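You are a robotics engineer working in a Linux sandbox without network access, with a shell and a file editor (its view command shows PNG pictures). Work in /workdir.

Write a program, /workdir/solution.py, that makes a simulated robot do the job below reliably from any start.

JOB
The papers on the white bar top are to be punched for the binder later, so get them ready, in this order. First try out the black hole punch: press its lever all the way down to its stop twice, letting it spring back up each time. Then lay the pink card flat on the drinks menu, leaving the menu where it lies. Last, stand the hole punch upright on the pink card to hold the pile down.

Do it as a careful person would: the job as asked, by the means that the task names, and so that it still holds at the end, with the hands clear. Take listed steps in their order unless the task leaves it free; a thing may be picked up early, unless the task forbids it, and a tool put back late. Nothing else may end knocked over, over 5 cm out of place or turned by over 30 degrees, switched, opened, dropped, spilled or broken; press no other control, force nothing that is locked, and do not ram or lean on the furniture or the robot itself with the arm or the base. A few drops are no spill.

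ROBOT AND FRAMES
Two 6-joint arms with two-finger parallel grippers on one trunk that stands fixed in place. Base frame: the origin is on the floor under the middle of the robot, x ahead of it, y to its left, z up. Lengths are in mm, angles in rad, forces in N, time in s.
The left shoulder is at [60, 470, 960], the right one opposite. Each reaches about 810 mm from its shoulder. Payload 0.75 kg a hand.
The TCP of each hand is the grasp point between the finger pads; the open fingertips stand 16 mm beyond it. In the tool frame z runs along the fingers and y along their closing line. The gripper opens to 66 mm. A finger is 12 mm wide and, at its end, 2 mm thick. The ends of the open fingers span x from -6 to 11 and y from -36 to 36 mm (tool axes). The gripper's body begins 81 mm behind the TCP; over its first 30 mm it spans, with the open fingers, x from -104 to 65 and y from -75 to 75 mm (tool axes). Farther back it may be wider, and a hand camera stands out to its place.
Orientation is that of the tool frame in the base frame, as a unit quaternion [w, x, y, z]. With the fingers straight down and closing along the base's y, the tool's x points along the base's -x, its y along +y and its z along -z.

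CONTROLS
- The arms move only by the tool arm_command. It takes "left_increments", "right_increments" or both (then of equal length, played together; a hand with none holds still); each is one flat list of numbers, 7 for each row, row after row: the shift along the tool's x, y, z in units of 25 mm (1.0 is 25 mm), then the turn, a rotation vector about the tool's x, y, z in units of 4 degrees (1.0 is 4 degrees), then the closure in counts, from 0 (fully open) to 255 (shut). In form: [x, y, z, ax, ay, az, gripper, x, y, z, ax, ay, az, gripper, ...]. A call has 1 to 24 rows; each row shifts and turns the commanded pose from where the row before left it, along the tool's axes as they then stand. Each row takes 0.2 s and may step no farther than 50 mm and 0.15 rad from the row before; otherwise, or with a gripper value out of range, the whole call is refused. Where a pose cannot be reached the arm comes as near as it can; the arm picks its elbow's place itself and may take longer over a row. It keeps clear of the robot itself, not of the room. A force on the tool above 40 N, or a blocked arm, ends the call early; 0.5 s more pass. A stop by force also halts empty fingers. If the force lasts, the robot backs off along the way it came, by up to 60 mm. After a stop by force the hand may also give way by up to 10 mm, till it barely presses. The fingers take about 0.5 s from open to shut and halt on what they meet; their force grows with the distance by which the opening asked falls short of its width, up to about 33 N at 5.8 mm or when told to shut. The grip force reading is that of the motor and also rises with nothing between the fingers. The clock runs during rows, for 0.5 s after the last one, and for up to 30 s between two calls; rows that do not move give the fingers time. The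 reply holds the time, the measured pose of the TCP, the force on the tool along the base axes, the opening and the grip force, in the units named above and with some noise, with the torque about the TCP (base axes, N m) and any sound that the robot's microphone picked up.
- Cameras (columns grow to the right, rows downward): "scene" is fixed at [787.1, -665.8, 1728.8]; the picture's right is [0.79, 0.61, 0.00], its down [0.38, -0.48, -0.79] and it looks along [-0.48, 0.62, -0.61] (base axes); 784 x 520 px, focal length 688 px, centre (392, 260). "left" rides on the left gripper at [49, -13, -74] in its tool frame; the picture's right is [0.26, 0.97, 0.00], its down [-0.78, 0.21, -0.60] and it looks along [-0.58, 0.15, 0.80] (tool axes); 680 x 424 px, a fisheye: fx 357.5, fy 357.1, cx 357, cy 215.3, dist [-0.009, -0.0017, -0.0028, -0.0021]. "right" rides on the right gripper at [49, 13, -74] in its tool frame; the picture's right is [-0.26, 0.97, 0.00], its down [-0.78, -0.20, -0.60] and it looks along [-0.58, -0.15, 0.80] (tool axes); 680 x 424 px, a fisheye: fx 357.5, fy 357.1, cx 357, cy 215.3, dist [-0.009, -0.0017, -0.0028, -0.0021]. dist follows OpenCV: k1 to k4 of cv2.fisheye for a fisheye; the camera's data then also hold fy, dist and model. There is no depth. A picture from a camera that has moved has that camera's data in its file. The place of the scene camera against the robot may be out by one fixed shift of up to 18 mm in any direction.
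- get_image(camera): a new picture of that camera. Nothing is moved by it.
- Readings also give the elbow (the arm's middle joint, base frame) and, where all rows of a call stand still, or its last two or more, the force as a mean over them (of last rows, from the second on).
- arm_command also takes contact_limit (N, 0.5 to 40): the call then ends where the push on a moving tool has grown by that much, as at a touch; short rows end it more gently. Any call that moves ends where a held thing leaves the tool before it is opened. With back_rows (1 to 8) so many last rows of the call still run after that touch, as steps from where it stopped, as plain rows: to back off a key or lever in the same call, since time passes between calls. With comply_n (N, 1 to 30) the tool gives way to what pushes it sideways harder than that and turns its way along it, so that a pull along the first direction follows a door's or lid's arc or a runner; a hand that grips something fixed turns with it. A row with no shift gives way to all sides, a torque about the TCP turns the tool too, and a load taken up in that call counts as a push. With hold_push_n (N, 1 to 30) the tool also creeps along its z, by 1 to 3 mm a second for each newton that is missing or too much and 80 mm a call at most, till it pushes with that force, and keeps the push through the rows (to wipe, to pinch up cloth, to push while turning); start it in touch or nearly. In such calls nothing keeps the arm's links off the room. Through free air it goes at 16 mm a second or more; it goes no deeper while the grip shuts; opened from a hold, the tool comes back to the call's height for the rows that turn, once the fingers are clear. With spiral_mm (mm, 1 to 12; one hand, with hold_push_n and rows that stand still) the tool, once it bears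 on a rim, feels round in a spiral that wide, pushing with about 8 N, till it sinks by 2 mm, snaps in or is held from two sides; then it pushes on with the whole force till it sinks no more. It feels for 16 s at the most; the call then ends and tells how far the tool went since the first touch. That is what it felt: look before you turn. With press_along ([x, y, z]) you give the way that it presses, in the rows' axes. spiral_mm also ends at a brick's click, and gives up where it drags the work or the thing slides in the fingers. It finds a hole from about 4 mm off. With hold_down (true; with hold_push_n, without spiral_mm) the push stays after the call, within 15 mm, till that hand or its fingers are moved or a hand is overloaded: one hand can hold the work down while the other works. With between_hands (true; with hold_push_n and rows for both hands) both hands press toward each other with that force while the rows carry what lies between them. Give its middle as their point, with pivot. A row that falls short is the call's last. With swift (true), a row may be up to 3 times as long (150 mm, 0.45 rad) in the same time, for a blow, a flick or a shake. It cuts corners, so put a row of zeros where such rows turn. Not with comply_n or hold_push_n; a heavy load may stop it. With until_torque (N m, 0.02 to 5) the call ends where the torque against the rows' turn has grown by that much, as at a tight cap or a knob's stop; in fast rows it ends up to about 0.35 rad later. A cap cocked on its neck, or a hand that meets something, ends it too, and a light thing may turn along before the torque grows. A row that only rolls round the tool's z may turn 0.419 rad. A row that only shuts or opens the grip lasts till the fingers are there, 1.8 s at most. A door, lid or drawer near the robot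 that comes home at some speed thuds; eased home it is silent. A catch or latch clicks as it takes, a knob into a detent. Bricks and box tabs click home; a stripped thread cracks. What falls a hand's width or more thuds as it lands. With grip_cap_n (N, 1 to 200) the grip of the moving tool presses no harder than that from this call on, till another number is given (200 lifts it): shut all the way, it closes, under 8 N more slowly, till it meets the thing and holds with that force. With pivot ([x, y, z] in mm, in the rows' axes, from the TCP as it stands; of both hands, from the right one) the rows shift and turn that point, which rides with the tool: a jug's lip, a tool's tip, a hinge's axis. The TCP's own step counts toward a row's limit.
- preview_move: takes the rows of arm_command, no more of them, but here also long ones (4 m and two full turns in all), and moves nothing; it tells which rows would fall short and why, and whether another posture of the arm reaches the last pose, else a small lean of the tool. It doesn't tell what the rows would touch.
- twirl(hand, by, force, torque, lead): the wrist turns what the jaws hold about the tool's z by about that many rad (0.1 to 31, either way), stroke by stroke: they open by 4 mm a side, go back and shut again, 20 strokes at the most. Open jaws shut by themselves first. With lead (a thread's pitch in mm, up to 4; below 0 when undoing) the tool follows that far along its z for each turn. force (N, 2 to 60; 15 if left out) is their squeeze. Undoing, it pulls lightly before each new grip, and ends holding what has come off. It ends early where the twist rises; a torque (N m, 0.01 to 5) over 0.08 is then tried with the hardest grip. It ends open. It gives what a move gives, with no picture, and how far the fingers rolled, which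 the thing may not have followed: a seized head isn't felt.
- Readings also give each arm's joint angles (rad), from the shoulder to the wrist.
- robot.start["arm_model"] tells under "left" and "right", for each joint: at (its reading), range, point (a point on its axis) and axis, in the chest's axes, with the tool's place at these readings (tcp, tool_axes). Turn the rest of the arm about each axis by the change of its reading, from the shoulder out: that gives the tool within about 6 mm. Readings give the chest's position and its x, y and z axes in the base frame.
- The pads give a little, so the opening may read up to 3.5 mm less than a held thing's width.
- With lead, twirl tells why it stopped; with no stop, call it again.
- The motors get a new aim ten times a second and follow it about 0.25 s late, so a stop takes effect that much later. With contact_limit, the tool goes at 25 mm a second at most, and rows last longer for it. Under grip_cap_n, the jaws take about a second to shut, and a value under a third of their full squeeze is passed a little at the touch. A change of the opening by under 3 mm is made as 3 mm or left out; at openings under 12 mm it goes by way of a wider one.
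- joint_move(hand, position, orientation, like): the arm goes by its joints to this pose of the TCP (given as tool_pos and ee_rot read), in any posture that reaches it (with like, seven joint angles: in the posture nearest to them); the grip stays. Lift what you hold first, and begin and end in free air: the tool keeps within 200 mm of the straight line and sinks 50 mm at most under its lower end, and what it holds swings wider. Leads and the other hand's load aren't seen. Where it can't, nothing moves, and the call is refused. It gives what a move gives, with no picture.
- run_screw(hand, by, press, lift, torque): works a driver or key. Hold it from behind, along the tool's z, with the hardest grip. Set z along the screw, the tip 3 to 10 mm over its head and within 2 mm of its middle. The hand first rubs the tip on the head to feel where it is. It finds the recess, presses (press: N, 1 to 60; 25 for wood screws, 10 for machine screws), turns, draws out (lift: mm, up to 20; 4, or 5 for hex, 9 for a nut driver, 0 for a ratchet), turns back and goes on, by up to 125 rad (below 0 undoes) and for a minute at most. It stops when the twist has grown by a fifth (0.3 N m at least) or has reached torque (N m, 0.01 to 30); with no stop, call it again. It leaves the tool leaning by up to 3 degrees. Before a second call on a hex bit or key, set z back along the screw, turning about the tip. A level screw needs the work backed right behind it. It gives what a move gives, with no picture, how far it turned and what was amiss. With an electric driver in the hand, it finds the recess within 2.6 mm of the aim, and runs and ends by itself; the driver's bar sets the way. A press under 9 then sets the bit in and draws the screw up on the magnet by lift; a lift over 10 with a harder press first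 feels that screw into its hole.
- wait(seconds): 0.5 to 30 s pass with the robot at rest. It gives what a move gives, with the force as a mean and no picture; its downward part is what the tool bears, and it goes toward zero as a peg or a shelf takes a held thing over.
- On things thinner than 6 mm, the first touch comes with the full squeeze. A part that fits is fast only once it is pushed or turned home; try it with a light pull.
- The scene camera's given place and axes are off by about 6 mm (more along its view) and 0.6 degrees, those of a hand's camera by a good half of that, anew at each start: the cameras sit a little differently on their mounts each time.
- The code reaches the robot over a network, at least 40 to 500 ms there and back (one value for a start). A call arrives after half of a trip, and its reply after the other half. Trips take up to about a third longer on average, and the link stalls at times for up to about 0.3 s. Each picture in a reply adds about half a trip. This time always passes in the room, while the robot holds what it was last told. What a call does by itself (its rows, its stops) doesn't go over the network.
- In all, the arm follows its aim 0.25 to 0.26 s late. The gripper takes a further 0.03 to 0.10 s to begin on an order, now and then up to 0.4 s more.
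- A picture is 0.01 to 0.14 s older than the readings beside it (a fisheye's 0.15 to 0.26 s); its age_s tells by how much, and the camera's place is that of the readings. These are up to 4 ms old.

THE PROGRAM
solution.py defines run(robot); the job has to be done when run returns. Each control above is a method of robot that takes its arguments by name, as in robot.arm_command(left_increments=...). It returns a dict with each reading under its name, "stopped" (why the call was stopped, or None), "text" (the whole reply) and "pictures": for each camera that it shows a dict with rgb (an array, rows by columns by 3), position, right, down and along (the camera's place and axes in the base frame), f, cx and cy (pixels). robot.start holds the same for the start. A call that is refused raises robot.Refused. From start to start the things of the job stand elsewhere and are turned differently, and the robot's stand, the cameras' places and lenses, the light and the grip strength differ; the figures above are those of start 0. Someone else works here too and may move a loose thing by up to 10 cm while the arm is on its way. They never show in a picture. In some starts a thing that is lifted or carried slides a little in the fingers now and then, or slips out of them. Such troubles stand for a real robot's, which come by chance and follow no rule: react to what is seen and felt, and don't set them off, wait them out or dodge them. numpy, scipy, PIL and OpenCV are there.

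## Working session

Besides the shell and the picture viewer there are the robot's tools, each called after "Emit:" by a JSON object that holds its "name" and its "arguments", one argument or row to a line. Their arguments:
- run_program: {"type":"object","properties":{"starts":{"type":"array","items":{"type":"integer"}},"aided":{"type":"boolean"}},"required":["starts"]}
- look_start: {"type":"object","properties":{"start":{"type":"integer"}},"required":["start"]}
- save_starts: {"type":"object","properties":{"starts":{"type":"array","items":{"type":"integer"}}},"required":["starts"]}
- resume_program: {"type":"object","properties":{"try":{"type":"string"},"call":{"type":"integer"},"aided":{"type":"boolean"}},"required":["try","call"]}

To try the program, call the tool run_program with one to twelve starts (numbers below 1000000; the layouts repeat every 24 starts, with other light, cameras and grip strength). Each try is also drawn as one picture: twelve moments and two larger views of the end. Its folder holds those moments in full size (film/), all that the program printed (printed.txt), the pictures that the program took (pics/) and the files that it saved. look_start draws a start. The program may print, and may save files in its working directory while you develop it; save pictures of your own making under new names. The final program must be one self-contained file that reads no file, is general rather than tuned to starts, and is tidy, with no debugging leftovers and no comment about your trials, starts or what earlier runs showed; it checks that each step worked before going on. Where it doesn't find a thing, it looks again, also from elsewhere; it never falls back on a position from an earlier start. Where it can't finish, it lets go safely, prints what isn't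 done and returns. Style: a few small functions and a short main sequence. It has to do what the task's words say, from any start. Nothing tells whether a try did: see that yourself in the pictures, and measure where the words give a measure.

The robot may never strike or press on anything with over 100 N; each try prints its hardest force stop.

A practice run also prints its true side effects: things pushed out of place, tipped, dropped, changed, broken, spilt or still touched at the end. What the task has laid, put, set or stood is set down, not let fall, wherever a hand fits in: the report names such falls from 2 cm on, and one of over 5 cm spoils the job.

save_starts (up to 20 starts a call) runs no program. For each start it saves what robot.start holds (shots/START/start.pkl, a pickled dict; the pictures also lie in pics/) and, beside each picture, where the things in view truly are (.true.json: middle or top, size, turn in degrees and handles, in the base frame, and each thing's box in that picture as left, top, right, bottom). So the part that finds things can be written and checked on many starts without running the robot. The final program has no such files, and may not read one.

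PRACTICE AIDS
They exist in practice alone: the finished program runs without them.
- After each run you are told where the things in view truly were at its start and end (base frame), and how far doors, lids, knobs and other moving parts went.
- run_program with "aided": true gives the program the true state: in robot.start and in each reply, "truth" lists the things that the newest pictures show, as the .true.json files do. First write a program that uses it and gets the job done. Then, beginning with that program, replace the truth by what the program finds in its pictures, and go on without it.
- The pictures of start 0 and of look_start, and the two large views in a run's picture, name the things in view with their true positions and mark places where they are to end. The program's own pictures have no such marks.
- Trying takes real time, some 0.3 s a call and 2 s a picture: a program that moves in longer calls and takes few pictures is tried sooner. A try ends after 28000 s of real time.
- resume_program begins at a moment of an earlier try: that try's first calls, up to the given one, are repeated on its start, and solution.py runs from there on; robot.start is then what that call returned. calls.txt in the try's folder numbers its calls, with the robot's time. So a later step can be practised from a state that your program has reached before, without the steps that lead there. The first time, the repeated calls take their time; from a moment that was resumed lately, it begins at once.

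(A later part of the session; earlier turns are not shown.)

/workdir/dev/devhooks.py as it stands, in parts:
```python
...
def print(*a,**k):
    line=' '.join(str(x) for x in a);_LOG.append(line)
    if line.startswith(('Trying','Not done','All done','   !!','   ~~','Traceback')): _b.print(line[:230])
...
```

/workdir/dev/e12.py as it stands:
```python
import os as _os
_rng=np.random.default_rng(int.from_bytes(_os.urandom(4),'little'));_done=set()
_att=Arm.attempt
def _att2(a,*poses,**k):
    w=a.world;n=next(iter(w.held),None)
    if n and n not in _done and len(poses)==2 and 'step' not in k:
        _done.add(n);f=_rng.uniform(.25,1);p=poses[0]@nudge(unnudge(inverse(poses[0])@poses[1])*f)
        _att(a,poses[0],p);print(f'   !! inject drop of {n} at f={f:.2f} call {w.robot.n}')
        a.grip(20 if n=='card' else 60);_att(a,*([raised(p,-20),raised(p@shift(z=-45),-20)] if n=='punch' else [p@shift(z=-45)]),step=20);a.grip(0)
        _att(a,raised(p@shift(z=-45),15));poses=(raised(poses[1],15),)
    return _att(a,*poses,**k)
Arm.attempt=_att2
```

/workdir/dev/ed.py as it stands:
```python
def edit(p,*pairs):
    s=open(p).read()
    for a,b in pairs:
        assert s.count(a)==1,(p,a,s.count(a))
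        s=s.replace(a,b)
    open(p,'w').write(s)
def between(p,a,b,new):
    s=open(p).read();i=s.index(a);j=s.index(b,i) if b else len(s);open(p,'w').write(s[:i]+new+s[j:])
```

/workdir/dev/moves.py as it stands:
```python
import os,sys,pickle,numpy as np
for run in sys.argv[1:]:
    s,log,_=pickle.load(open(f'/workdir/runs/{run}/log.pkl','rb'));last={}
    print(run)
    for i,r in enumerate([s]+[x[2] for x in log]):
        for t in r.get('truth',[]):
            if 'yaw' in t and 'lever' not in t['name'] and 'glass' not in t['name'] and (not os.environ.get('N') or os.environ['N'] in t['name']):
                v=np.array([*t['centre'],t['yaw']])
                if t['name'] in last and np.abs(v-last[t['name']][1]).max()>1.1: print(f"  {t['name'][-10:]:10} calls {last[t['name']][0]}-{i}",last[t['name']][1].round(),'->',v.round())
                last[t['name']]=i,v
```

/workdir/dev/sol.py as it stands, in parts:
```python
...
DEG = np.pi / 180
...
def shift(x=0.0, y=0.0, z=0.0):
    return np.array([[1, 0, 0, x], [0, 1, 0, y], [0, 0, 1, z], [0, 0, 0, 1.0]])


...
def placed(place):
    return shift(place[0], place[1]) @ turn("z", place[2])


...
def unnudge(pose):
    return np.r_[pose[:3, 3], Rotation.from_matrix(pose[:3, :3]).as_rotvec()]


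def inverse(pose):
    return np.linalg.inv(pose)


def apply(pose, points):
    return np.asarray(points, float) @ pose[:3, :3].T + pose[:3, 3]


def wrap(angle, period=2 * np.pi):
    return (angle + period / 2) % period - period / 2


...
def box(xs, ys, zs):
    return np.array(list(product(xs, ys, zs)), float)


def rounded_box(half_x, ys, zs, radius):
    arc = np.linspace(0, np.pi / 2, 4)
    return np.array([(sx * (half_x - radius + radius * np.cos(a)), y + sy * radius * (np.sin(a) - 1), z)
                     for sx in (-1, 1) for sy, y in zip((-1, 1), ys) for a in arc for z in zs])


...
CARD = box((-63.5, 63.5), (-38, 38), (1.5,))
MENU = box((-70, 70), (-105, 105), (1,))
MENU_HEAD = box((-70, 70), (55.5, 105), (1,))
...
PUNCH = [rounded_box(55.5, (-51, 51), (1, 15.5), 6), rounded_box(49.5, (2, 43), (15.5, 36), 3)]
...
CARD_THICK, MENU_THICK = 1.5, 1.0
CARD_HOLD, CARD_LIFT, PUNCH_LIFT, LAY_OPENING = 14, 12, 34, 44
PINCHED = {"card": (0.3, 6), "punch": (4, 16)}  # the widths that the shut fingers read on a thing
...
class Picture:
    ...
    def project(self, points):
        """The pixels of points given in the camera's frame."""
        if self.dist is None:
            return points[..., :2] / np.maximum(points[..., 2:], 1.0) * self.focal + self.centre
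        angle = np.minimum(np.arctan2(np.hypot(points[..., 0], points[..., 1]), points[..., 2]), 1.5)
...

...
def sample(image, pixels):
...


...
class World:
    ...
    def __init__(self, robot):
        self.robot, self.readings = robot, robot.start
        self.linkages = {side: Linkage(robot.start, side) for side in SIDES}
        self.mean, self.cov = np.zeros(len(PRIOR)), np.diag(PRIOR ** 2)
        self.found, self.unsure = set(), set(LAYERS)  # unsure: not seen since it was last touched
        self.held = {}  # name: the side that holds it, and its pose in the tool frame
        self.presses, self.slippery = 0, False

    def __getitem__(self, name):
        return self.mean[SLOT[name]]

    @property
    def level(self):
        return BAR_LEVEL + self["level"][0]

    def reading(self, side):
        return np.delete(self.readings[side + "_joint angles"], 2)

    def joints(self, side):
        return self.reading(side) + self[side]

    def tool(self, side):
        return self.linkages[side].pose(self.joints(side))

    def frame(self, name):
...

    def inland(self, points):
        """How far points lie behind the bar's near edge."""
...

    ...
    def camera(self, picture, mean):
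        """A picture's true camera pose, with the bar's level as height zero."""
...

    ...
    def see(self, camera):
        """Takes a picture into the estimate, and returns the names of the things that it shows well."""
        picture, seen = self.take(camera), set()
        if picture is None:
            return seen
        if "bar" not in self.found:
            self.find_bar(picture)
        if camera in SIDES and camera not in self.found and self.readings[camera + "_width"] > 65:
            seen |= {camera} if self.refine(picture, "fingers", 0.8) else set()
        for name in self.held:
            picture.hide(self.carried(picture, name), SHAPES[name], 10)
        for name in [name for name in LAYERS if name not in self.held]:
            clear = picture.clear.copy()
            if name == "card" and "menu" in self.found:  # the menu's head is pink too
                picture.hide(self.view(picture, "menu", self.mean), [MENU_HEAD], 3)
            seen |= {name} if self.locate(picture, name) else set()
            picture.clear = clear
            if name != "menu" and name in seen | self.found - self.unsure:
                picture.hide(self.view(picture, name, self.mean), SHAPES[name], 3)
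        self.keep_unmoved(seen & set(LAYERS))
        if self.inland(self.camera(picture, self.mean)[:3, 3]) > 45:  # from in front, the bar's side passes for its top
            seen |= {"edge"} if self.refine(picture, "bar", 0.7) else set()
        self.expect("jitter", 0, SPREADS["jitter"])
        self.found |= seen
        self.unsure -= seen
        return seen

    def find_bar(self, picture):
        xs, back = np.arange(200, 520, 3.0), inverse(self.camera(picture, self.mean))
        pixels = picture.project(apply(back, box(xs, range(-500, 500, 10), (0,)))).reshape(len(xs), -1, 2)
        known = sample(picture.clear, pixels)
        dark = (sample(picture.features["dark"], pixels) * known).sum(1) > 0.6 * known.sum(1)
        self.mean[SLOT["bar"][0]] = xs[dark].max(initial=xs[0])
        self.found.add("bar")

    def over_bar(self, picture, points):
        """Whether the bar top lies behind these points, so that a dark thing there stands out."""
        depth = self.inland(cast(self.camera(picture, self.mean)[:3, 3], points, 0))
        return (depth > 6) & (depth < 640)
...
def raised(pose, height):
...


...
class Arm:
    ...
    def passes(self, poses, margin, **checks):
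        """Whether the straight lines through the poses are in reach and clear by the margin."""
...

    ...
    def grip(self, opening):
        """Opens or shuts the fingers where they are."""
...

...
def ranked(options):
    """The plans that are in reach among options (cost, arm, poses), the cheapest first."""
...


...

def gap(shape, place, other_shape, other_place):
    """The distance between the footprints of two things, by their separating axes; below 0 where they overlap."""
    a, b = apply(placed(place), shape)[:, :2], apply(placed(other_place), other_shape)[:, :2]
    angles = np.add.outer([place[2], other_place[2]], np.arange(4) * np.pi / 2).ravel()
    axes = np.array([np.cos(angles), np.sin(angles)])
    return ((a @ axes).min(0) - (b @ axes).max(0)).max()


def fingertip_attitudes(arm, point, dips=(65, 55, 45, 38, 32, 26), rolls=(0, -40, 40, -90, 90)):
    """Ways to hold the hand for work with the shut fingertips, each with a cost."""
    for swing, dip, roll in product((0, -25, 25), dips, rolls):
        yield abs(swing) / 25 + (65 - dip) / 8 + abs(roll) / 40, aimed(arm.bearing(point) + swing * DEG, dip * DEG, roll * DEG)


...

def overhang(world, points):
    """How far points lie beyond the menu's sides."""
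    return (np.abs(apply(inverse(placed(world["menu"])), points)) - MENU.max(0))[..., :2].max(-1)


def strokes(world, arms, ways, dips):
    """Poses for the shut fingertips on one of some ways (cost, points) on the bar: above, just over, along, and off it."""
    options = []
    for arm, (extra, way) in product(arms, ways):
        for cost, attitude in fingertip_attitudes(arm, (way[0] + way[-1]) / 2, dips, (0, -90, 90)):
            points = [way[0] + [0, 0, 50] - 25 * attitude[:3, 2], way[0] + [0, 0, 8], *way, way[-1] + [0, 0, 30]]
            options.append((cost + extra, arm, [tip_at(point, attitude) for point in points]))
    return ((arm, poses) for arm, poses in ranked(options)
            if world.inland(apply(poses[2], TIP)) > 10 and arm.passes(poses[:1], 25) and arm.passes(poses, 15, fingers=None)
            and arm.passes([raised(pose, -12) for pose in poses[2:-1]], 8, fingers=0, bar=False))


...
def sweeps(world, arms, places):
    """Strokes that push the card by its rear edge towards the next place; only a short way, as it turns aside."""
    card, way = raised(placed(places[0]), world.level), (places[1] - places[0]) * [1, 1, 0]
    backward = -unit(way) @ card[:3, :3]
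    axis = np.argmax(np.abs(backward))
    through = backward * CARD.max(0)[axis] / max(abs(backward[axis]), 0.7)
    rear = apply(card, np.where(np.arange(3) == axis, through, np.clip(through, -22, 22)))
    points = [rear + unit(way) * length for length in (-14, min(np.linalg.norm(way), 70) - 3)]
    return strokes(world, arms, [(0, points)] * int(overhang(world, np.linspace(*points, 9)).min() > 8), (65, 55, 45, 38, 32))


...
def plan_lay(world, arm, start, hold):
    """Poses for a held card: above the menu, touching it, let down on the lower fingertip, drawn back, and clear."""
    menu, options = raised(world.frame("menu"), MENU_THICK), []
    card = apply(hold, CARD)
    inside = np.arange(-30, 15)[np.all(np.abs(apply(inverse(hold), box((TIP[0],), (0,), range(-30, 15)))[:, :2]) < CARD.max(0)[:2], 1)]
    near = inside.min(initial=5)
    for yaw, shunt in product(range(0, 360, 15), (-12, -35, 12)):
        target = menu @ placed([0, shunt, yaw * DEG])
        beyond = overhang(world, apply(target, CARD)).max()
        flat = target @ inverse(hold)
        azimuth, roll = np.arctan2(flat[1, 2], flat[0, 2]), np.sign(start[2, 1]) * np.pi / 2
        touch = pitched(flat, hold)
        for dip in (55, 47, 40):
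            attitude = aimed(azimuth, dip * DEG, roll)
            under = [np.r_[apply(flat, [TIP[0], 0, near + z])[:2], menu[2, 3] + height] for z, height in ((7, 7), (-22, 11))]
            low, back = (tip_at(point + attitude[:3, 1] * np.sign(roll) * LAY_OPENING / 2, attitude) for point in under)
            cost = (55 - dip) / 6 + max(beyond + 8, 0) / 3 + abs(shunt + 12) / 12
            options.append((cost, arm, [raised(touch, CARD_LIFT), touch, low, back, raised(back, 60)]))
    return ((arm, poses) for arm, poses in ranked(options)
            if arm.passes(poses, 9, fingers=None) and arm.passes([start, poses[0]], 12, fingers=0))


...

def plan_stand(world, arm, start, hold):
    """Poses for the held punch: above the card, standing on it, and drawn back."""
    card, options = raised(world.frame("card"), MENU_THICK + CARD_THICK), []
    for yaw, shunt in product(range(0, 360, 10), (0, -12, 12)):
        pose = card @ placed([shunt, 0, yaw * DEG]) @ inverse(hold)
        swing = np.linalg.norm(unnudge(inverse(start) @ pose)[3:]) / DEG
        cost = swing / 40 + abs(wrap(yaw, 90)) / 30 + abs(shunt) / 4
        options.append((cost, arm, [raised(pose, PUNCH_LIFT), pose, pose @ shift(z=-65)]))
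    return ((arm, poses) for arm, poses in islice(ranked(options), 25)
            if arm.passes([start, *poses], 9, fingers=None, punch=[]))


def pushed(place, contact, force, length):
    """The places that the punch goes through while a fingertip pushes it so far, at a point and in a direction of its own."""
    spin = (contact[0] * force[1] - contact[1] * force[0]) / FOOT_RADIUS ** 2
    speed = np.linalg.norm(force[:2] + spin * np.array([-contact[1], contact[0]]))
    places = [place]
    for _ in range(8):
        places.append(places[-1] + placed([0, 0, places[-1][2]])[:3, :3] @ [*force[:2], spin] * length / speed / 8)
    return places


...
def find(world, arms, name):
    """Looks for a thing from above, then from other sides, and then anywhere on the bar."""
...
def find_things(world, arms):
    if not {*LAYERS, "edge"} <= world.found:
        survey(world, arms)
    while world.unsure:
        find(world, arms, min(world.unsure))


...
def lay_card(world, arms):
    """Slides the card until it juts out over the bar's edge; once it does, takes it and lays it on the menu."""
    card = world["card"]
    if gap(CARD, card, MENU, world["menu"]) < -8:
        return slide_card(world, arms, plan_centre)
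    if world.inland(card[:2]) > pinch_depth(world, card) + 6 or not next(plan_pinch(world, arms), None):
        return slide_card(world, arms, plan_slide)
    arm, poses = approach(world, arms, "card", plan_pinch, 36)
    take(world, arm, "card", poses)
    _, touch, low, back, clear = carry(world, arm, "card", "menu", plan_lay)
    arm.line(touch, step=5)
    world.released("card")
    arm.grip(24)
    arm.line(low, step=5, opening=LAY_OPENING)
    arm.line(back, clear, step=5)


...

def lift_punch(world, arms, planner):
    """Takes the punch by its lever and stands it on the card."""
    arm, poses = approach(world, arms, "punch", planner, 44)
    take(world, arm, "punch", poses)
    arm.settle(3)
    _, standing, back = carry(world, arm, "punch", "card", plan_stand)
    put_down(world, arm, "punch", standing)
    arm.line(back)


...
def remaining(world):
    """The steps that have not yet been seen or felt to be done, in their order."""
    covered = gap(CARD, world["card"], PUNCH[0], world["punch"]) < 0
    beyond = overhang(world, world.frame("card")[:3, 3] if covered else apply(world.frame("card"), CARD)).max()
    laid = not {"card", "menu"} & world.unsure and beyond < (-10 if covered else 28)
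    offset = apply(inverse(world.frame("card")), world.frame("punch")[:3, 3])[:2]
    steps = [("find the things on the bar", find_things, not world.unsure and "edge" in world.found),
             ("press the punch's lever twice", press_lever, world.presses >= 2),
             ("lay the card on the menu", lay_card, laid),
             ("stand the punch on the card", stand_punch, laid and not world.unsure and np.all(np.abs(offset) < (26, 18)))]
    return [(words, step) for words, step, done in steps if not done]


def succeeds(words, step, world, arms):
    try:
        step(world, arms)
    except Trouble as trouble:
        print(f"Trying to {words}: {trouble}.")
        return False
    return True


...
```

```bash
cd /workdir/dev; export OMP_NUM_THREADS=1; python3 - <<'EOF'
from ed import *
G='src/10_geometry.py';P='src/60_plans.py';S='src/70_steps.py';W='src/40_world.py'
s=open(P).read();i=s.index('def gap(');j=s.index('def fingertip_attitudes');gapsrc=s[i:j]
edit(P,(gapsrc,''))
edit(G,('def rounded_box(',gapsrc+'''def outside(shape, place, points):
    """How far points lie beyond the sides of a flat thing; below 0 within them."""
    local = apply(inverse(placed(place)), points)
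    return np.maximum(shape.min(0) - local, local - shape.max(0))[..., :2].max(-1)


def rounded_box('''))
between(P,'def overhang(','def strokes(','')
edit(P,('''int(overhang(world, np.linspace(*points, 9)).min() > 8)''','''int(outside(MENU, world["menu"], np.linspace(*points, 9)).min() > 8)'''),
('''overhang(world, apply(target, CARD)).max()''','''outside(MENU, world["menu"], apply(target, CARD)).max()'''))
between(P,'def plan_stand(','def pushed(','''def stands(arm, start, hold, frame):
    """Poses for the held punch: above the middle of a frame, standing there, and drawn back."""
    options = []
    for yaw, shunt in product(range(0, 360, 10), (0, -12, 12)):
        pose = frame @ placed([shunt, 0, yaw * DEG]) @ inverse(hold)
        swing = np.linalg.norm(unnudge(inverse(start) @ pose)[3:]) / DEG
        cost = swing / 40 + abs(wrap(yaw, 90)) / 30 + abs(shunt) / 4
        options.append((cost, arm, [raised(pose, PUNCH_LIFT), pose, pose @ shift(z=-65)]))
    return ((arm, poses) for arm, poses in islice(ranked(options), 25)
            if arm.passes([start, *poses], 9, fingers=None, punch=[]))


def plan_stand(world, arm, start, hold):
    return stands(arm, start, hold, raised(world.frame("card"), MENU_THICK + CARD_THICK))


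def plan_aside(world, arm, start, hold):
    """Stands on the bare bar, beside the menu."""
    aside = world["menu"][1] + 230 * np.sign(arm.linkage.shoulder[1])
    return stands(arm, start, hold, world.frame("bar") @ shift(130, aside))


''')
edit(W,('''        self.presses, self.slippery = 0, False
''','''        self.presses, self.doubts, self.slippery = 0, 0, False
'''),
('''    def reading(self, side):''','''    @property
    def covered(self):
        """Whether the punch stands on the card or right beside it."""
        return gap(CARD, self["card"], PUNCH[0], self["punch"]) < 25

    def reading(self, side):'''),
('''        self.unsure -= seen
        return seen
''','''        self.unsure -= seen
        if not (self.unsure or self.held or "card" in seen) and self.covered and self.doubts < 2:
            if self.stray_pink(picture) > 500:
                self.unsure.add("card")
                self.doubts += 1
        return seen

    def stray_pink(self, picture):
        """The area of pink round the menu that is neither its head nor the card, if that lies where it should."""
        grid = apply(placed(self["menu"]), box(range(-200, 201, 4), range(-220, 221, 4), (0,)))
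        away = np.minimum(outside(MENU_HEAD, self["menu"], grid), outside(CARD, self["card"], grid))
        pixels = picture.project(apply(inverse(self.camera(picture, self.mean)), grid[np.minimum(away, self.inland(grid)) > 12]))
        return 16 * ((sample(picture.features["pink"], pixels) > 0.5) * sample(picture.clear, pixels)).sum()
'''))
edit(S,('''        find(world, arms, min(world.unsure))
''','''        if world.unsure == {"card"} and world.covered:
            lift_punch(world, arms, plan_lift, plan_aside)
        else:
            find(world, arms, max(world.unsure))
'''),
('''    card = world["card"]
    if gap(CARD, card, MENU, world["menu"]) < -8:''','''    card = world["card"]
    if world.covered:
        return lift_punch(world, arms, plan_lift, plan_aside)
    if gap(CARD, card, MENU, world["menu"]) < -8:'''),
('''def lift_punch(world, arms, planner):
    """Takes the punch by its lever and stands it on the card."""''','''def lift_punch(world, arms, planner, destination=plan_stand):
    """Takes the punch by its lever and stands it elsewhere."""'''),
('''"punch", "card", plan_stand)''','''"punch", "card", destination)'''))
between(S,'    covered = gap(','    offset = apply','''    overhang = outside(MENU, world["menu"], apply(world.frame("card"), CARD)).max()
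    laid = not {"card", "menu"} & world.unsure and overhang < 28
''')
open('e13.py','w').write(open('e12.py').read().replace("_done=set()","_done={'card'}").replace("uniform(.25,1)","uniform(.6,.9)").replace("a.grip(20 if n=='card' else 60);_att(a,*([raised(p,-20),raised(p@shift(z=-45),-20)] if n=='punch' else [p@shift(z=-45)]),step=20)","a.grip(int(_rng.choice([30,60])));_att(a,p@shift(z=-45),step=20)"))
EOF
./mk.sh e13.py; cat e13.py | tail -8; grep -n overhang sol.py
```

```text
    w=a.world;n=next(iter(w.held),None)
    if n and n not in _done and len(poses)==2 and 'step' not in k:
        _done.add(n);f=_rng.uniform(.6,.9);p=poses[0]@nudge(unnudge(inverse(poses[0])@poses[1])*f)
        _att(a,poses[0],p);print(f'   !! inject drop of {n} at f={f:.2f} call {w.robot.n}')
        a.grip(int(_rng.choice([30,60])));_att(a,p@shift(z=-45),step=20);a.grip(0)
        _att(a,raised(p@shift(z=-45),15));poses=(raised(poses[1],15),)
    return _att(a,*poses,**k)
Arm.attempt=_att2
1294:    overhang = outside(MENU, world["menu"], apply(world.frame("card"), CARD)).max()
1295:    laid = not {"card", "menu"} & world.unsure and overhang < 28
```

Emit:
{"name": "run_program", "arguments": {
  "starts": [33,34,31,29,36,43,44,45],
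  "aided": true
}}

```text
start 33: the program ran to its end; ended at 392 s after 223 calls; force stops 0; side effects: none; picture: runs/020_start33/film.png
truly, at the start (base frame, mm): hole punch lever middle [596.0, 161.0, 1093.0], turned to -0.0 degrees (shut 0.0, open 16.0); booking card middle [448.0, -314.0, 1036.0], turned -30.0 degrees; laminated drinks menu middle [506.0, -100.0, 1036.0], turned 168.0 degrees; hole punch middle [586.0, 164.0, 1054.0], turned 74.0 degrees; tall glass middle [690.0, -417.0, 1110.0], turned 180.0 degrees
truly, at the end (base frame, mm): hole punch lever middle [492.0, -72.0, 1096.0], turned to -0.0 degrees (shut 0.0, open 16.0); booking card middle [496.0, -78.0, 1037.0], turned -12.0 degrees; laminated drinks menu middle [506.0, -100.0, 1035.0], turned 168.0 degrees; hole punch middle [490.0, -82.0, 1057.0], turned 168.0 degrees; tall glass middle [690.0, -417.0, 1110.0], turned 180.0 degrees
truly, parts that move: hole punch lever turns from 0 (shut) to 16 (open) degrees: -0 at the start, -0 to 16 on the way, -0 at the end
   !! inject drop of punch at f=0.71 call 182
Trying to stand the punch on the card: the punch has slipped out.
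All done.

start 34: the program ran to its end; ended at 360 s after 201 calls; force stops 0; side effects: none; picture: runs/020_start34/film.png
truly, at the start (base frame, mm): hole punch lever middle [533.0, 199.0, 1093.0], turned to -0.0 degrees (shut 0.0, open 16.0); booking card middle [513.0, -340.0, 1036.0], turned 117.0 degrees; laminated drinks menu middle [557.0, -125.0, 1036.0], turned 91.0 degrees; hole punch middle [533.0, 209.0, 1054.0], turned -2.0 degrees
truly, at the end (base frame, mm): hole punch lever middle [569.0, -167.0, 1096.0], turned to -0.0 degrees (shut 0.0, open 16.0); booking card middle [565.0, -152.0, 1037.0], turned 149.0 degrees; laminated drinks menu middle [557.0, -127.0, 1035.0], turned 91.0 degrees; hole punch middle [565.0, -157.0, 1057.0], turned 19.0 degrees
truly, parts that move: hole punch lever turns from 0 (shut) to 16 (open) degrees: -0 at the start, -0 to 16 on the way, -0 at the end
   !! inject drop of punch at f=0.87 call 153
All done.

start 31: the program ran to its end; ended at 413 s after 232 calls; force stops 0; side effects: none; picture: runs/020_start31/film.png
truly, at the start (base frame, mm): hole punch lever middle [514.0, 20.0, 1093.0], turned to -0.0 degrees (shut 0.0, open 16.0); booking card middle [463.0, -351.0, 1036.0], turned -135.0 degrees; laminated drinks menu middle [450.0, -176.0, 1036.0], turned -95.0 degrees; hole punch middle [511.0, 30.0, 1054.0], turned 14.0 degrees; tall glass middle [690.0, -586.0, 1110.0], turned 180.0 degrees
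truly, at the end (base frame, mm): hole punch lever middle [450.0, -211.0, 1096.0], turned to -0.0 degrees (shut 0.0, open 16.0); booking card middle [448.0, -200.0, 1037.0], turned -156.0 degrees; laminated drinks menu middle [455.0, -201.0, 1035.0], turned -95.0 degrees; hole punch middle [447.0, -201.0, 1057.0], turned 14.0 degrees; tall glass middle [690.0, -586.0, 1110.0], turned 180.0 degrees
truly, parts that move: hole punch lever turns from 0 (shut) to 16 (open) degrees: -0 at the start, -0 to 16 on the way, -0 at the end
   !! inject drop of punch at f=0.84 call 136
Trying to stand the punch on the card: the punch has slipped out.
All done.

start 29: the program ran to its end; ended at 429 s after 215 calls; force stops 0; side effects: none; picture: runs/020_start29/film.png
truly, at the start (base frame, mm): hole punch lever middle [467.0, 288.0, 1093.0], turned to -0.0 degrees (shut 0.0, open 16.0); booking card middle [419.0, -277.0, 1036.0], turned 109.0 degrees; laminated drinks menu middle [432.0, 21.0, 1036.0], turned -80.0 degrees; hole punch middle [460.0, 296.0, 1054.0], turned 40.0 degrees; tall glass middle [690.0, -411.0, 1110.0], turned 180.0 degrees
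truly, at the end (base frame, mm): hole punch lever middle [422.0, 4.0, 1096.0], turned to -0.0 degrees (shut 0.0, open 16.0); booking card middle [422.0, 15.0, 1037.0], turned 154.0 degrees; laminated drinks menu middle [432.0, 20.0, 1035.0], turned -79.0 degrees; hole punch middle [423.0, 14.0, 1057.0], turned -6.0 degrees; tall glass middle [690.0, -411.0, 1110.0], turned 180.0 degrees
truly, parts that move: hole punch lever turns from 0 (shut) to 16 (open) degrees: -0 at the start, -0 to 16 on the way, -0 at the end
   !! inject drop of punch at f=0.68 call 136
   !! stopped 140 stopped in row 2 (left hand): the held thing left the tool; the commanded pose is now the measured one | time_s: 280.7 left_tool_pos: [373.9, 83.2, 1175.9] left_ee_rot: [0.38, 0.402, 0.684, 0.476] left_ft_force: 
Trying to stand the punch on the card: the punch has slipped out.
All done.

start 36: the program ran to its end; ended at 290 s after 163 calls; force stops 0; side effects: none; picture: runs/020_start36/film.png
truly, at the start (base frame, mm): hole punch lever middle [498.0, 285.0, 1093.0], turned to -0.0 degrees (shut 0.0, open 16.0); booking card middle [396.0, -234.0, 1036.0], turned -157.0 degrees; laminated drinks menu middle [472.0, -43.0, 1036.0], turned -82.0 degrees; hole punch middle [508.0, 284.0, 1054.0], turned -95.0 degrees
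truly, at the end (base frame, mm): hole punch lever middle [458.0, -48.0, 1096.0], turned to -0.0 degrees (shut 0.0, open 16.0); booking card middle [469.0, -53.0, 1037.0], turned -143.0 degrees; laminated drinks menu middle [473.0, -47.0, 1035.0], turned -81.0 degrees; hole punch middle [466.0, -54.0, 1057.0], turned -123.0 degrees
truly, parts that move: hole punch lever turns from 0 (shut) to 16 (open) degrees: -0 at the start, -0 to 16 on the way, -0 at the end
   !! inject drop of punch at f=0.68 call 117
Trying to stand the punch on the card: the punch has slipped out.
All done.

start 43: the program ran to its end; ended at 452 s after 237 calls; force stops 0; side effects: none; picture: runs/020_start43/film.png
truly, at the start (base frame, mm): hole punch lever middle [446.0, 264.0, 1093.0], turned to -0.0 degrees (shut 0.0, open 16.0); booking card middle [390.0, -238.0, 1036.0], turned -178.0 degrees; laminated drinks menu middle [544.0, 4.0, 1036.0], turned 169.0 degrees; hole punch middle [436.0, 261.0, 1054.0], turned 105.0 degrees; tall glass middle [690.0, -438.0, 1110.0], turned 180.0 degrees
truly, at the end (base frame, mm): hole punch lever middle [551.0, 22.0, 1096.0], turned to -0.0 degrees (shut 0.0, open 16.0); booking card middle [550.0, 9.0, 1037.0], turned -109.0 degrees; laminated drinks menu middle [543.0, -6.0, 1035.0], turned 169.0 degrees; hole punch middle [553.0, 12.0, 1057.0], turned -169.0 degrees; tall glass middle [690.0, -438.0, 1110.0], turned 180.0 degrees
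truly, parts that move: hole punch lever turns from 0 (shut) to 16 (open) degrees: -0 at the start, -0 to 16 on the way, -0 at the end
   !! inject drop of punch at f=0.73 call 118
All done.

start 44: the program ran to its end; ended at 503 s after 258 calls; force stops 0; side effects: none; picture: runs/020_start44/film.png
truly, at the start (base frame, mm): hole punch lever middle [494.0, 70.0, 1093.0], turned to -0.0 degrees (shut 0.0, open 16.0); booking card middle [409.0, -427.0, 1036.0], turned -29.0 degrees; laminated drinks menu middle [454.0, -253.0, 1036.0], turned -77.0 degrees; hole punch middle [484.0, 68.0, 1054.0], turned 100.0 degrees; tall glass middle [690.0, -592.0, 1110.0], turned 180.0 degrees
truly, at the end (base frame, mm): hole punch lever middle [442.0, -303.0, 1096.0], turned to -0.0 degrees (shut 0.0, open 16.0); booking card middle [440.0, -287.0, 1037.0], turned 0.0 degrees; laminated drinks menu middle [458.0, -252.0, 1035.0], turned -79.0 degrees; hole punch middle [442.0, -293.0, 1057.0], turned 1.0 degrees; tall glass middle [690.0, -592.0, 1110.0], turned 180.0 degrees
truly, parts that move: hole punch lever turns from 0 (shut) to 16 (open) degrees: -0 at the start, -0 to 16 on the way, -0 at the end
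   !! inject drop of punch at f=0.87 call 175
Trying to stand the punch on the card: the punch has slipped out.
All done.

start 45: the program ran to its end; ended at 483 s after 247 calls; force stops 0; side effects: none; picture: runs/020_start45/film.png
truly, at the start (base frame, mm): hole punch lever middle [497.0, 60.0, 1093.0], turned to -0.0 degrees (shut 0.0, open 16.0); booking card middle [510.0, -362.0, 1036.0], turned 69.0 degrees; laminated drinks menu middle [523.0, -192.0, 1036.0], turned 84.0 degrees; hole punch middle [488.0, 54.0, 1054.0], turned 124.0 degrees
truly, at the end (base frame, mm): hole punch lever middle [528.0, -230.0, 1096.0], turned to -0.0 degrees (shut 0.0, open 16.0); booking card middle [530.0, -219.0, 1037.0], turned 82.0 degrees; laminated drinks menu middle [517.0, -190.0, 1035.0], turned 84.0 degrees; hole punch middle [529.0, -220.0, 1057.0], turned -7.0 degrees
truly, parts that move: hole punch lever turns from 0 (shut) to 16 (open) degrees: -0 at the start, -0 to 16 on the way, -0 at the end
   !! inject drop of punch at f=0.82 call 180
   !! stopped 184 stopped in row 2 (right hand): the held thing left the tool; the commanded pose is now the measured one | time_s: 357.4 left_tool_pos: [265.2, 469.8, 1191.9] left_ee_rot: [0.067, -0.003, 0.998, -0.001] left_ft_fo
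Trying to stand the punch on the card: the punch has slipped out.
All done.
```

```bash
cd /workdir/dev; export OMP_NUM_THREADS=1; for r in 31 34 43 44 45 29; do echo $r $(grep "==" ../runs/020_start$r/trace.txt | awk '{printf "%s@%s ", $2,$5} END {print ""}'); done; for n in card punch; do N=$n python3 moves.py 020_start43 020_start31| sed -E 's/ +/ /g' | awk '{split($0,a,"calls "); split(a[2],b,"-"); if (b[1]>115 || NF==1) print}' | cut -c12- ; done
```

```text
31 survey@2 press_lever@26 press_lever@47 slide_card@73 slide_card@85 take@106 carry@110 take@128 carry@135 let_go@141 take@153 carry@158 take@177 carry@181 slide_card@196 take@215 carry@221
34 survey@2 press_lever@24 press_lever@57 slide_card@76 slide_card@88 take@110 carry@113 push_punch@123 take@144 carry@152 take@177 carry@184
43 survey@2 press_lever@27 press_lever@45 slide_card@64 take@85 carry@88 take@112 carry@117 take@148 carry@155 take@179 carry@183 slide_card@197 take@221 carry@226
44 survey@2 press_lever@25 press_lever@51 slide_card@81 slide_card@94 take@113 carry@117 push_punch@125 push_punch@140 take@169 carry@174 let_go@180 take@191 carry@195 take@216 carry@220 take@242 carry@247
45 survey@2 press_lever@25 press_lever@49 slide_card@73 slide_card@85 take@106 carry@110 push_punch@119 push_punch@132 push_punch@148 take@174 carry@179 let_go@186 take@199 carry@204 take@226 carry@231
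29 survey@2 press_lever@26 press_lever@44 slide_card@64 slide_card@76 take@94 carry@99 push_punch@111 take@130 carry@135 let_go@142 take@155 carry@162 slide_card@172 take@199 carry@203

 calls 119-120 [ 546. 15. 1037. -132.] -> [ 547. 59. 1037. -133.]
 calls 120-121 [ 547. 59. 1037. -133.] -> [ 546. 72. 1037. -110.]
 calls 125-126 [ 546. 72. 1037. -110.] -> [ 546. 62. 1039. -110.]
 calls 151-152 [ 545. 62. 1039. -110.] -> [ 545. 63. 1037. -110.]
 calls 158-159 [ 545. 63. 1037. -110.] -> [ 545. 61. 1037. -110.]
 calls 208-209 [ 547. 61. 1037. -110.] -> [ 550. 10. 1037. -109.]

 calls 136-137 [ 437. -186. 1037. -151.] -> [ 434. -180. 1037. -151.]
 calls 137-138 [ 434. -180. 1037. -151.] -> [ 434. -212. 1037. -159.]
 calls 138-139 [ 434. -212. 1037. -159.] -> [ 443. -241. 1037. -153.]
 calls 139-140 [ 443. -241. 1037. -153.] -> [ 449. -257. 1037. -155.]
 calls 204-205 [ 449. -256. 1037. -156.] -> [ 448. -202. 1037. -156.]
 calls 223-224 [ 448. -202. 1037. -156.] -> [ 448. -200. 1037. -156.]

 calls 116-117 [ 438. 267. 1083. 108.] -> [ 437. 265. 1087. 107.]
 calls 117-118 [ 437. 265. 1087. 107.] -> [ 516. 85. 1092. 138.]
 calls 118-119 [ 516. 85. 1092. 138.] -> [ 523. 91. 1064. 134.]
 calls 119-120 [ 523. 91. 1064. 134.] -> [ 522. 133. 1071. 134.]
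 calls 120-121 [ 522. 133. 1071. 134.] -> [ 503. 114. 1090. 142.]
 calls 121-122 [ 503. 114. 1090. 142.] -> [ 504. 114. 1107. 142.]
 calls 122-123 [ 504. 114. 1107. 142.] -> [ 536. 2. 1093. 153.]
 calls 123-124 [ 536. 2. 1093. 153.] -> [ 541. 2. 1094. 154.]
 calls 125-126 [5.420e+02 1.000e+00 1.094e+03 1.540e+02] -> [ 542. -5. 1058. 154.]
 calls 126-127 [ 542. -5. 1058. 154.] -> [ 540. -5. 1057. 154.]
 calls 151-152 [ 540. -5. 1057. 154.] -> [ 540. -4. 1080. 155.]
 calls 152-153 [ 540. -4. 1080. 155.] -> [ 541. -6. 1083. 155.]
 calls 153-154 [ 541. -6. 1083. 155.] -> [ 540. -4. 1079. 155.]
 calls 154-155 [ 540. -4. 1079. 155.] -> [ 539. -3. 1087. 155.]
 calls 155-156 [ 539. -3. 1087. 155.] -> [ 545. 65. 1093. 161.]
 calls 157-158 [ 545. 65. 1093. 161.] -> [ 546. 66. 1061. 162.]
 calls 158-159 [ 546. 66. 1061. 162.] -> [ 546. 66. 1057. 161.]
 calls 181-182 [ 546. 66. 1057. 161.] -> [ 547. 66. 1082. 161.]
 calls 182-183 [ 547. 66. 1082. 161.] -> [ 548. 69. 1090. 161.]
 calls 183-184 [ 548. 69. 1090. 161.] -> [ 467. 231. 1090. 180.]
 calls 184-185 [ 467. 231. 1090. 180.] -> [ 465. 231. 1093. 180.]
 calls 186-187 [ 465. 231. 1093. 180.] -> [ 463. 229. 1057. 180.]
 calls 187-188 [ 463. 229. 1057. 180.] -> [ 462. 230. 1054. 180.]
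 calls 223-224 [ 463. 230. 1055. 180.] -> [ 464. 230. 1081. 179.]
 calls 224-225 [ 464. 230. 1081. 179.] -> [ 464. 232. 1089. 180.]
 calls 225-226 [ 464. 232. 1089. 180.] -> [ 464. 231. 1092. -180.]
 calls 226-227 [ 464. 231. 1092. -180.] -> [ 545. 20. 1100. -170.]
 calls 227-228 [ 545. 20. 1100. -170.] -> [ 547. 11. 1099. -169.]
 calls 228-229 [ 547. 11. 1099. -169.] -> [ 552. 11. 1095. -169.]
 calls 230-231 [ 553. 12. 1094. -169.] -> [ 553. 12. 1058. -169.]

 calls 131-132 [ 511. 30. 1054. 14.] -> [ 511. 30. 1078. 14.]
 calls 132-133 [ 511. 30. 1078. 14.] -> [ 514. 27. 1080. 14.]
 calls 133-134 [ 514. 27. 1080. 14.] -> [ 512. 30. 1083. 14.]
 calls 134-135 [ 512. 30. 1083. 14.] -> [ 511. 30. 1088. 14.]
 calls 135-136 [ 511. 30. 1088. 14.] -> [ 447. -151. 1096. 18.]
 calls 136-137 [ 447. -151. 1096. 18.] -> [ 447. -161. 1065. 21.]
 calls 137-138 [ 447. -161. 1065. 21.] -> [ 447. -200. 1073. 18.]
 calls 138-139 [ 447. -200. 1073. 18.] -> [ 446. -203. 1084. 22.]
 calls 139-140 [ 446. -203. 1084. 22.] -> [ 470. -265. 1057. 19.]
 calls 156-157 [ 470. -264. 1057. 18.] -> [ 470. -265. 1083. 18.]
 calls 157-158 [ 470. -265. 1083. 18.] -> [ 470. -266. 1087. 18.]
 calls 158-159 [ 470. -266. 1087. 18.] -> [ 438. -186. 1088. 19.]
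 calls 159-160 [ 438. -186. 1088. 19.] -> [ 437. -184. 1090. 18.]
 calls 161-162 [ 437. -184. 1090. 18.] -> [ 437. -183. 1057. 18.]
 calls 179-180 [ 437. -183. 1056. 18.] -> [ 437. -184. 1081. 18.]
 calls 180-181 [ 437. -184. 1081. 18.] -> [ 437. -185. 1087. 18.]
 calls 181-182 [ 437. -185. 1087. 18.] -> [ 4.580e+02 -4.100e+02 1.091e+03 1.000e+00]
 calls 182-183 [ 4.580e+02 -4.100e+02 1.091e+03 1.000e+00] -> [ 460. -430. 1091. 0.]
 calls 186-187 [ 460. -431. 1091. 0.] -> [ 4.610e+02 -4.310e+02 1.055e+03 -1.000e+00]
 calls 219-220 [ 4.600e+02 -4.310e+02 1.055e+03 -1.000e+00] -> [ 4.610e+02 -4.340e+02 1.084e+03 -1.000e+00]
 calls 220-221 [ 4.610e+02 -4.340e+02 1.084e+03 -1.000e+00] -> [ 4.590e+02 -4.300e+02 1.088e+03 -1.000e+00]
 calls 221-222 [ 4.590e+02 -4.300e+02 1.088e+03 -1.000e+00] -> [ 447. -202. 1092. 14.]
 calls 223-224 [ 447. -202. 1092. 14.] -> [ 447. -201. 1057. 14.]
```

```bash
cd /workdir/dev; export OMP_NUM_THREADS=1; python3 - <<'EOF'
from ed import *
edit('src/10_geometry.py',('14, 12, 34, 44','14, 12, 30, 44'))
edit('src/70_steps.py',('''    except Trouble as trouble:
        print(f"Trying''','''    except Exception as trouble:  # a refused call or an unusable picture is treated like any other trouble
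        print(f"Trying'''))
EOF
./mk.sh; awk 'length>120 {print FILENAME": "FNR": "length}' sol.py | wc -l; awk 'length>130 {print FNR": "length}' sol.py | tr '\n' ' '
```

```text
26
882: 139 945: 135 
```

Emit:
{"name": "run_program", "arguments": {
  "starts": [48,49,50,51,52,53,54,55,56,57,58,59],
  "aided": true
}}

```text
start 48: the program ran to its end; ended at 271 s after 158 calls; force stops 0; side effects: none; picture: runs/021_start48/film.png
truly, at the start (base frame, mm): hole punch lever middle [518.0, 134.0, 1093.0], turned to -0.0 degrees (shut 0.0, open 16.0); booking card middle [457.0, -283.0, 1036.0], turned -68.0 degrees; laminated drinks menu middle [512.0, -102.0, 1036.0], turned 89.0 degrees; hole punch middle [527.0, 128.0, 1054.0], turned -122.0 degrees; tall glass middle [735.0, -510.0, 1110.0], turned 180.0 degrees
truly, at the end (base frame, mm): hole punch lever middle [523.0, -89.0, 1096.0], turned to -0.0 degrees (shut 0.0, open 16.0); booking card middle [527.0, -94.0, 1037.0], turned -36.0 degrees; laminated drinks menu middle [512.0, -102.0, 1035.0], turned 89.0 degrees; hole punch middle [529.0, -98.0, 1057.0], turned -147.0 degrees
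truly, parts that move: hole punch lever turns from 0 (shut) to 16 (open) degrees: -0 at the start, -0 to 16 on the way, -0 at the end
All done.

start 49: the program ran to its end; ended at 283 s after 149 calls; force stops 0; side effects: none; picture: runs/021_start49/film.png
truly, at the start (base frame, mm): hole punch lever middle [623.0, 261.0, 1093.0], turned to -0.0 degrees (shut 0.0, open 16.0); booking card middle [451.0, -191.0, 1036.0], turned 22.0 degrees; laminated drinks menu middle [545.0, 31.0, 1036.0], turned -79.0 degrees; hole punch middle [633.0, 265.0, 1054.0], turned -68.0 degrees
truly, at the end (base frame, mm): hole punch lever middle [530.0, 24.0, 1096.0], turned to -0.0 degrees (shut 0.0, open 16.0); booking card middle [537.0, 23.0, 1037.0], turned 38.0 degrees; laminated drinks menu middle [545.0, 31.0, 1035.0], turned -79.0 degrees; hole punch middle [540.0, 24.0, 1057.0], turned -92.0 degrees
truly, parts that move: hole punch lever turns from 0 (shut) to 16 (open) degrees: -0 at the start, -0 to 16 on the way, -0 at the end
All done.

start 50: the program ran to its end; ended at 384 s after 192 calls; force stops 0; side effects: none; picture: runs/021_start50/film.png
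truly, at the start (base frame, mm): hole punch lever middle [523.0, 294.0, 1093.0], turned to -0.0 degrees (shut 0.0, open 16.0); booking card middle [464.0, -237.0, 1036.0], turned 60.0 degrees; laminated drinks menu middle [512.0, 3.0, 1036.0], turned -175.0 degrees; hole punch middle [516.0, 301.0, 1054.0], turned 45.0 degrees; tall glass middle [690.0, -349.0, 1110.0], turned 180.0 degrees
truly, at the end (base frame, mm): hole punch lever middle [508.0, 4.0, 1096.0], turned to -0.0 degrees (shut 0.0, open 16.0); booking card middle [519.0, 7.0, 1037.0], turned 81.0 degrees; laminated drinks menu middle [512.0, 3.0, 1035.0], turned -175.0 degrees; hole punch middle [518.0, 7.0, 1057.0], turned -69.0 degrees
truly, parts that move: hole punch lever turns from 0 (shut) to 16 (open) degrees: -0 at the start, -0 to 16 on the way, -0 at the end
All done.

start 51: the program ran to its end; ended at 310 s after 148 calls; force stops 0; side effects: none; picture: runs/021_start51/film.png
truly, at the start (base frame, mm): hole punch lever middle [491.0, 318.0, 1093.0], turned to -0.0 degrees (shut 0.0, open 16.0); booking card middle [471.0, -188.0, 1036.0], turned 20.0 degrees; laminated drinks menu middle [445.0, 48.0, 1036.0], turned 66.0 degrees; hole punch middle [501.0, 314.0, 1054.0], turned -112.0 degrees; tall glass middle [690.0, -322.0, 1110.0], turned 180.0 degrees
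truly, at the end (base frame, mm): hole punch lever middle [457.0, 47.0, 1096.0], turned to -0.0 degrees (shut 0.0, open 16.0); booking card middle [457.0, 43.0, 1037.0], turned 65.0 degrees; laminated drinks menu middle [445.0, 48.0, 1035.0], turned 66.0 degrees; hole punch middle [463.0, 38.0, 1057.0], turned -146.0 degrees
truly, parts that move: hole punch lever turns from 0 (shut) to 16 (open) degrees: -0 at the start, -0 to 16 on the way, -0 at the end
All done.

start 52: the program ran to its end; ended at 232 s after 126 calls; force stops 0; side effects: none; picture: runs/021_start52/film.png
truly, at the start (base frame, mm): hole punch lever middle [584.0, 314.0, 1093.0], turned to -0.0 degrees (shut 0.0, open 16.0); booking card middle [396.0, -202.0, 1036.0], turned -148.0 degrees; laminated drinks menu middle [519.0, -41.0, 1036.0], turned -102.0 degrees; hole punch middle [588.0, 304.0, 1054.0], turned -156.0 degrees; tall glass middle [690.0, -354.0, 1110.0], turned 180.0 degrees
truly, at the end (base frame, mm): hole punch lever middle [509.0, -32.0, 1096.0], turned to -0.0 degrees (shut 0.0, open 16.0); booking card middle [512.0, -43.0, 1037.0], turned -132.0 degrees; laminated drinks menu middle [519.0, -41.0, 1035.0], turned -102.0 degrees; hole punch middle [513.0, -42.0, 1057.0], turned -161.0 degrees; tall glass middle [690.0, -354.0, 1110.0], turned 180.0 degrees
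truly, parts that move: hole punch lever turns from 0 (shut) to 16 (open) degrees: -0 at the start, -0 to 16 on the way, -0 at the end
All done.

start 53: the program ran to its end; ended at 282 s after 157 calls; force stops 0; side effects: none; picture: runs/021_start53/film.png
truly, at the start (base frame, mm): hole punch lever middle [467.0, 288.0, 1093.0], turned to -0.0 degrees (shut 0.0, open 16.0); booking card middle [419.0, -277.0, 1036.0], turned 109.0 degrees; laminated drinks menu middle [432.0, 21.0, 1036.0], turned -80.0 degrees; hole punch middle [460.0, 296.0, 1054.0], turned 40.0 degrees; tall glass middle [690.0, -411.0, 1110.0], turned 180.0 degrees
truly, at the end (base frame, mm): hole punch lever middle [415.0, 13.0, 1096.0], turned to -0.0 degrees (shut 0.0, open 16.0); booking card middle [429.0, 23.0, 1037.0], turned 158.0 degrees; laminated drinks menu middle [433.0, 21.0, 1035.0], turned -80.0 degrees; hole punch middle [420.0, 22.0, 1057.0], turned -33.0 degrees; tall glass middle [690.0, -411.0, 1110.0], turned 180.0 degrees
truly, parts that move: hole punch lever turns from 0 (shut) to 16 (open) degrees: -0 at the start, -0 to 16 on the way, -0 at the end
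All done.

start 54: the program ran to its end; ended at 261 s after 144 calls; force stops 0; side effects: none; picture: runs/021_start54/film.png
truly, at the start (base frame, mm): hole punch lever middle [495.0, 165.0, 1093.0], turned to -0.0 degrees (shut 0.0, open 16.0); booking card middle [410.0, -200.0, 1036.0], turned -144.0 degrees; laminated drinks menu middle [488.0, 4.0, 1036.0], turned 93.0 degrees; hole punch middle [505.0, 167.0, 1054.0], turned -79.0 degrees; tall glass middle [690.0, -421.0, 1110.0], turned 180.0 degrees
truly, at the end (base frame, mm): hole punch lever middle [501.0, -1.0, 1096.0], turned to -0.0 degrees (shut 0.0, open 16.0); booking card middle [508.0, -5.0, 1037.0], turned -112.0 degrees; laminated drinks menu middle [488.0, 4.0, 1035.0], turned 93.0 degrees; hole punch middle [511.0, -3.0, 1057.0], turned -102.0 degrees; tall glass middle [690.0, -421.0, 1110.0], turned 180.0 degrees
truly, parts that move: hole punch lever turns from 0 (shut) to 16 (open) degrees: -0 at the start, -0 to 16 on the way, -0 at the end
All done.

start 55: the program ran to its end; ended at 269 s after 150 calls; force stops 0; side effects: none; picture: runs/021_start55/film.png
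truly, at the start (base frame, mm): hole punch lever middle [514.0, 20.0, 1093.0], turned to -0.0 degrees (shut 0.0, open 16.0); booking card middle [463.0, -351.0, 1036.0], turned -135.0 degrees; laminated drinks menu middle [450.0, -176.0, 1036.0], turned -95.0 degrees; hole punch middle [511.0, 30.0, 1054.0], turned 14.0 degrees; tall glass middle [690.0, -586.0, 1110.0], turned 180.0 degrees
truly, at the end (base frame, mm): hole punch lever middle [444.0, -190.0, 1096.0], turned to -0.0 degrees (shut 0.0, open 16.0); booking card middle [439.0, -181.0, 1037.0], turned -151.0 degrees; laminated drinks menu middle [450.0, -176.0, 1035.0], turned -95.0 degrees; hole punch middle [440.0, -181.0, 1057.0], turned 20.0 degrees; tall glass middle [690.0, -586.0, 1110.0], turned 180.0 degrees
truly, parts that move: hole punch lever turns from 0 (shut) to 16 (open) degrees: -0 at the start, -0 to 16 on the way, -0 at the end
All done.

start 56: the program ran to its end; ended at 277 s after 131 calls; force stops 0; side effects: none; picture: runs/021_start56/film.png
truly, at the start (base frame, mm): hole punch lever middle [371.0, 287.0, 1093.0], turned to -0.0 degrees (shut 0.0, open 16.0); booking card middle [414.0, -213.0, 1036.0], turned 107.0 degrees; laminated drinks menu middle [423.0, 58.0, 1036.0], turned -6.0 degrees; hole punch middle [381.0, 288.0, 1054.0], turned -85.0 degrees; tall glass middle [690.0, -387.0, 1110.0], turned 180.0 degrees
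truly, at the end (base frame, mm): hole punch lever middle [413.0, 50.0, 1096.0], turned to -0.0 degrees (shut 0.0, open 16.0); booking card middle [425.0, 50.0, 1037.0], turned 171.0 degrees; laminated drinks menu middle [423.0, 58.0, 1035.0], turned -6.0 degrees; hole punch middle [423.0, 49.0, 1057.0], turned -100.0 degrees; tall glass middle [690.0, -387.0, 1110.0], turned 180.0 degrees
truly, parts that move: hole punch lever turns from 0 (shut) to 16 (open) degrees: -0 at the start, -0 to 16 on the way, -0 at the end
All done.

start 57: the program ran to its end; ended at 400 s after 187 calls; force stops 0; side effects: none; picture: runs/021_start57/film.png
truly, at the start (base frame, mm): hole punch lever middle [596.0, 161.0, 1093.0], turned to -0.0 degrees (shut 0.0, open 16.0); booking card middle [448.0, -314.0, 1036.0], turned -30.0 degrees; laminated drinks menu middle [506.0, -100.0, 1036.0], turned 168.0 degrees; hole punch middle [586.0, 164.0, 1054.0], turned 74.0 degrees; tall glass middle [690.0, -417.0, 1110.0], turned 180.0 degrees
truly, at the end (base frame, mm): hole punch lever middle [518.0, -90.0, 1096.0], turned to -0.0 degrees (shut 0.0, open 16.0); booking card middle [517.0, -103.0, 1037.0], turned -8.0 degrees; laminated drinks menu middle [506.0, -100.0, 1035.0], turned 168.0 degrees; hole punch middle [516.0, -101.0, 1057.0], turned 169.0 degrees; tall glass middle [690.0, -417.0, 1110.0], turned 180.0 degrees
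truly, parts that move: hole punch lever turns from 0 (shut) to 16 (open) degrees: -0 at the start, -0 to 16 on the way, -0 at the end
All done.

start 58: the program ran to its end; ended at 339 s after 193 calls; force stops 0; side effects: none; picture: runs/021_start58/film.png
truly, at the start (base frame, mm): hole punch lever middle [533.0, 199.0, 1093.0], turned to -0.0 degrees (shut 0.0, open 16.0); booking card middle [513.0, -340.0, 1036.0], turned 117.0 degrees; laminated drinks menu middle [557.0, -125.0, 1036.0], turned 91.0 degrees; hole punch middle [533.0, 209.0, 1054.0], turned -2.0 degrees
truly, at the end (base frame, mm): hole punch lever middle [566.0, -124.0, 1096.0], turned to -0.0 degrees (shut 0.0, open 16.0); booking card middle [572.0, -114.0, 1037.0], turned 143.0 degrees; laminated drinks menu middle [557.0, -125.0, 1035.0], turned 91.0 degrees; hole punch middle [573.0, -116.0, 1057.0], turned -37.0 degrees
truly, parts that move: hole punch lever turns from 0 (shut) to 16 (open) degrees: -0 at the start, -0 to 16 on the way, -0 at the end
All done.

start 59: the program ran to its end; ended at 241 s after 134 calls; force stops 0; side effects: none; picture: runs/021_start59/film.png
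truly, at the start (base frame, mm): hole punch lever middle [390.0, 207.0, 1093.0], turned to -0.0 degrees (shut 0.0, open 16.0); booking card middle [460.0, -336.0, 1036.0], turned 155.0 degrees; laminated drinks menu middle [499.0, -8.0, 1036.0], turned -87.0 degrees; hole punch middle [389.0, 217.0, 1054.0], turned 6.0 degrees; tall glass middle [690.0, -422.0, 1110.0], turned 180.0 degrees
truly, at the end (base frame, mm): hole punch lever middle [487.0, -18.0, 1096.0], turned to -0.0 degrees (shut 0.0, open 16.0); booking card middle [499.0, -26.0, 1037.0], turned -171.0 degrees; laminated drinks menu middle [504.0, -15.0, 1035.0], turned -87.0 degrees; hole punch middle [496.0, -13.0, 1057.0], turned -58.0 degrees; tall glass middle [690.0, -422.0, 1110.0], turned 180.0 degrees
truly, parts that move: hole punch lever turns from 0 (shut) to 16 (open) degrees: -0 at the start, -0 to 16 on the way, -0 at the end
All done.
```

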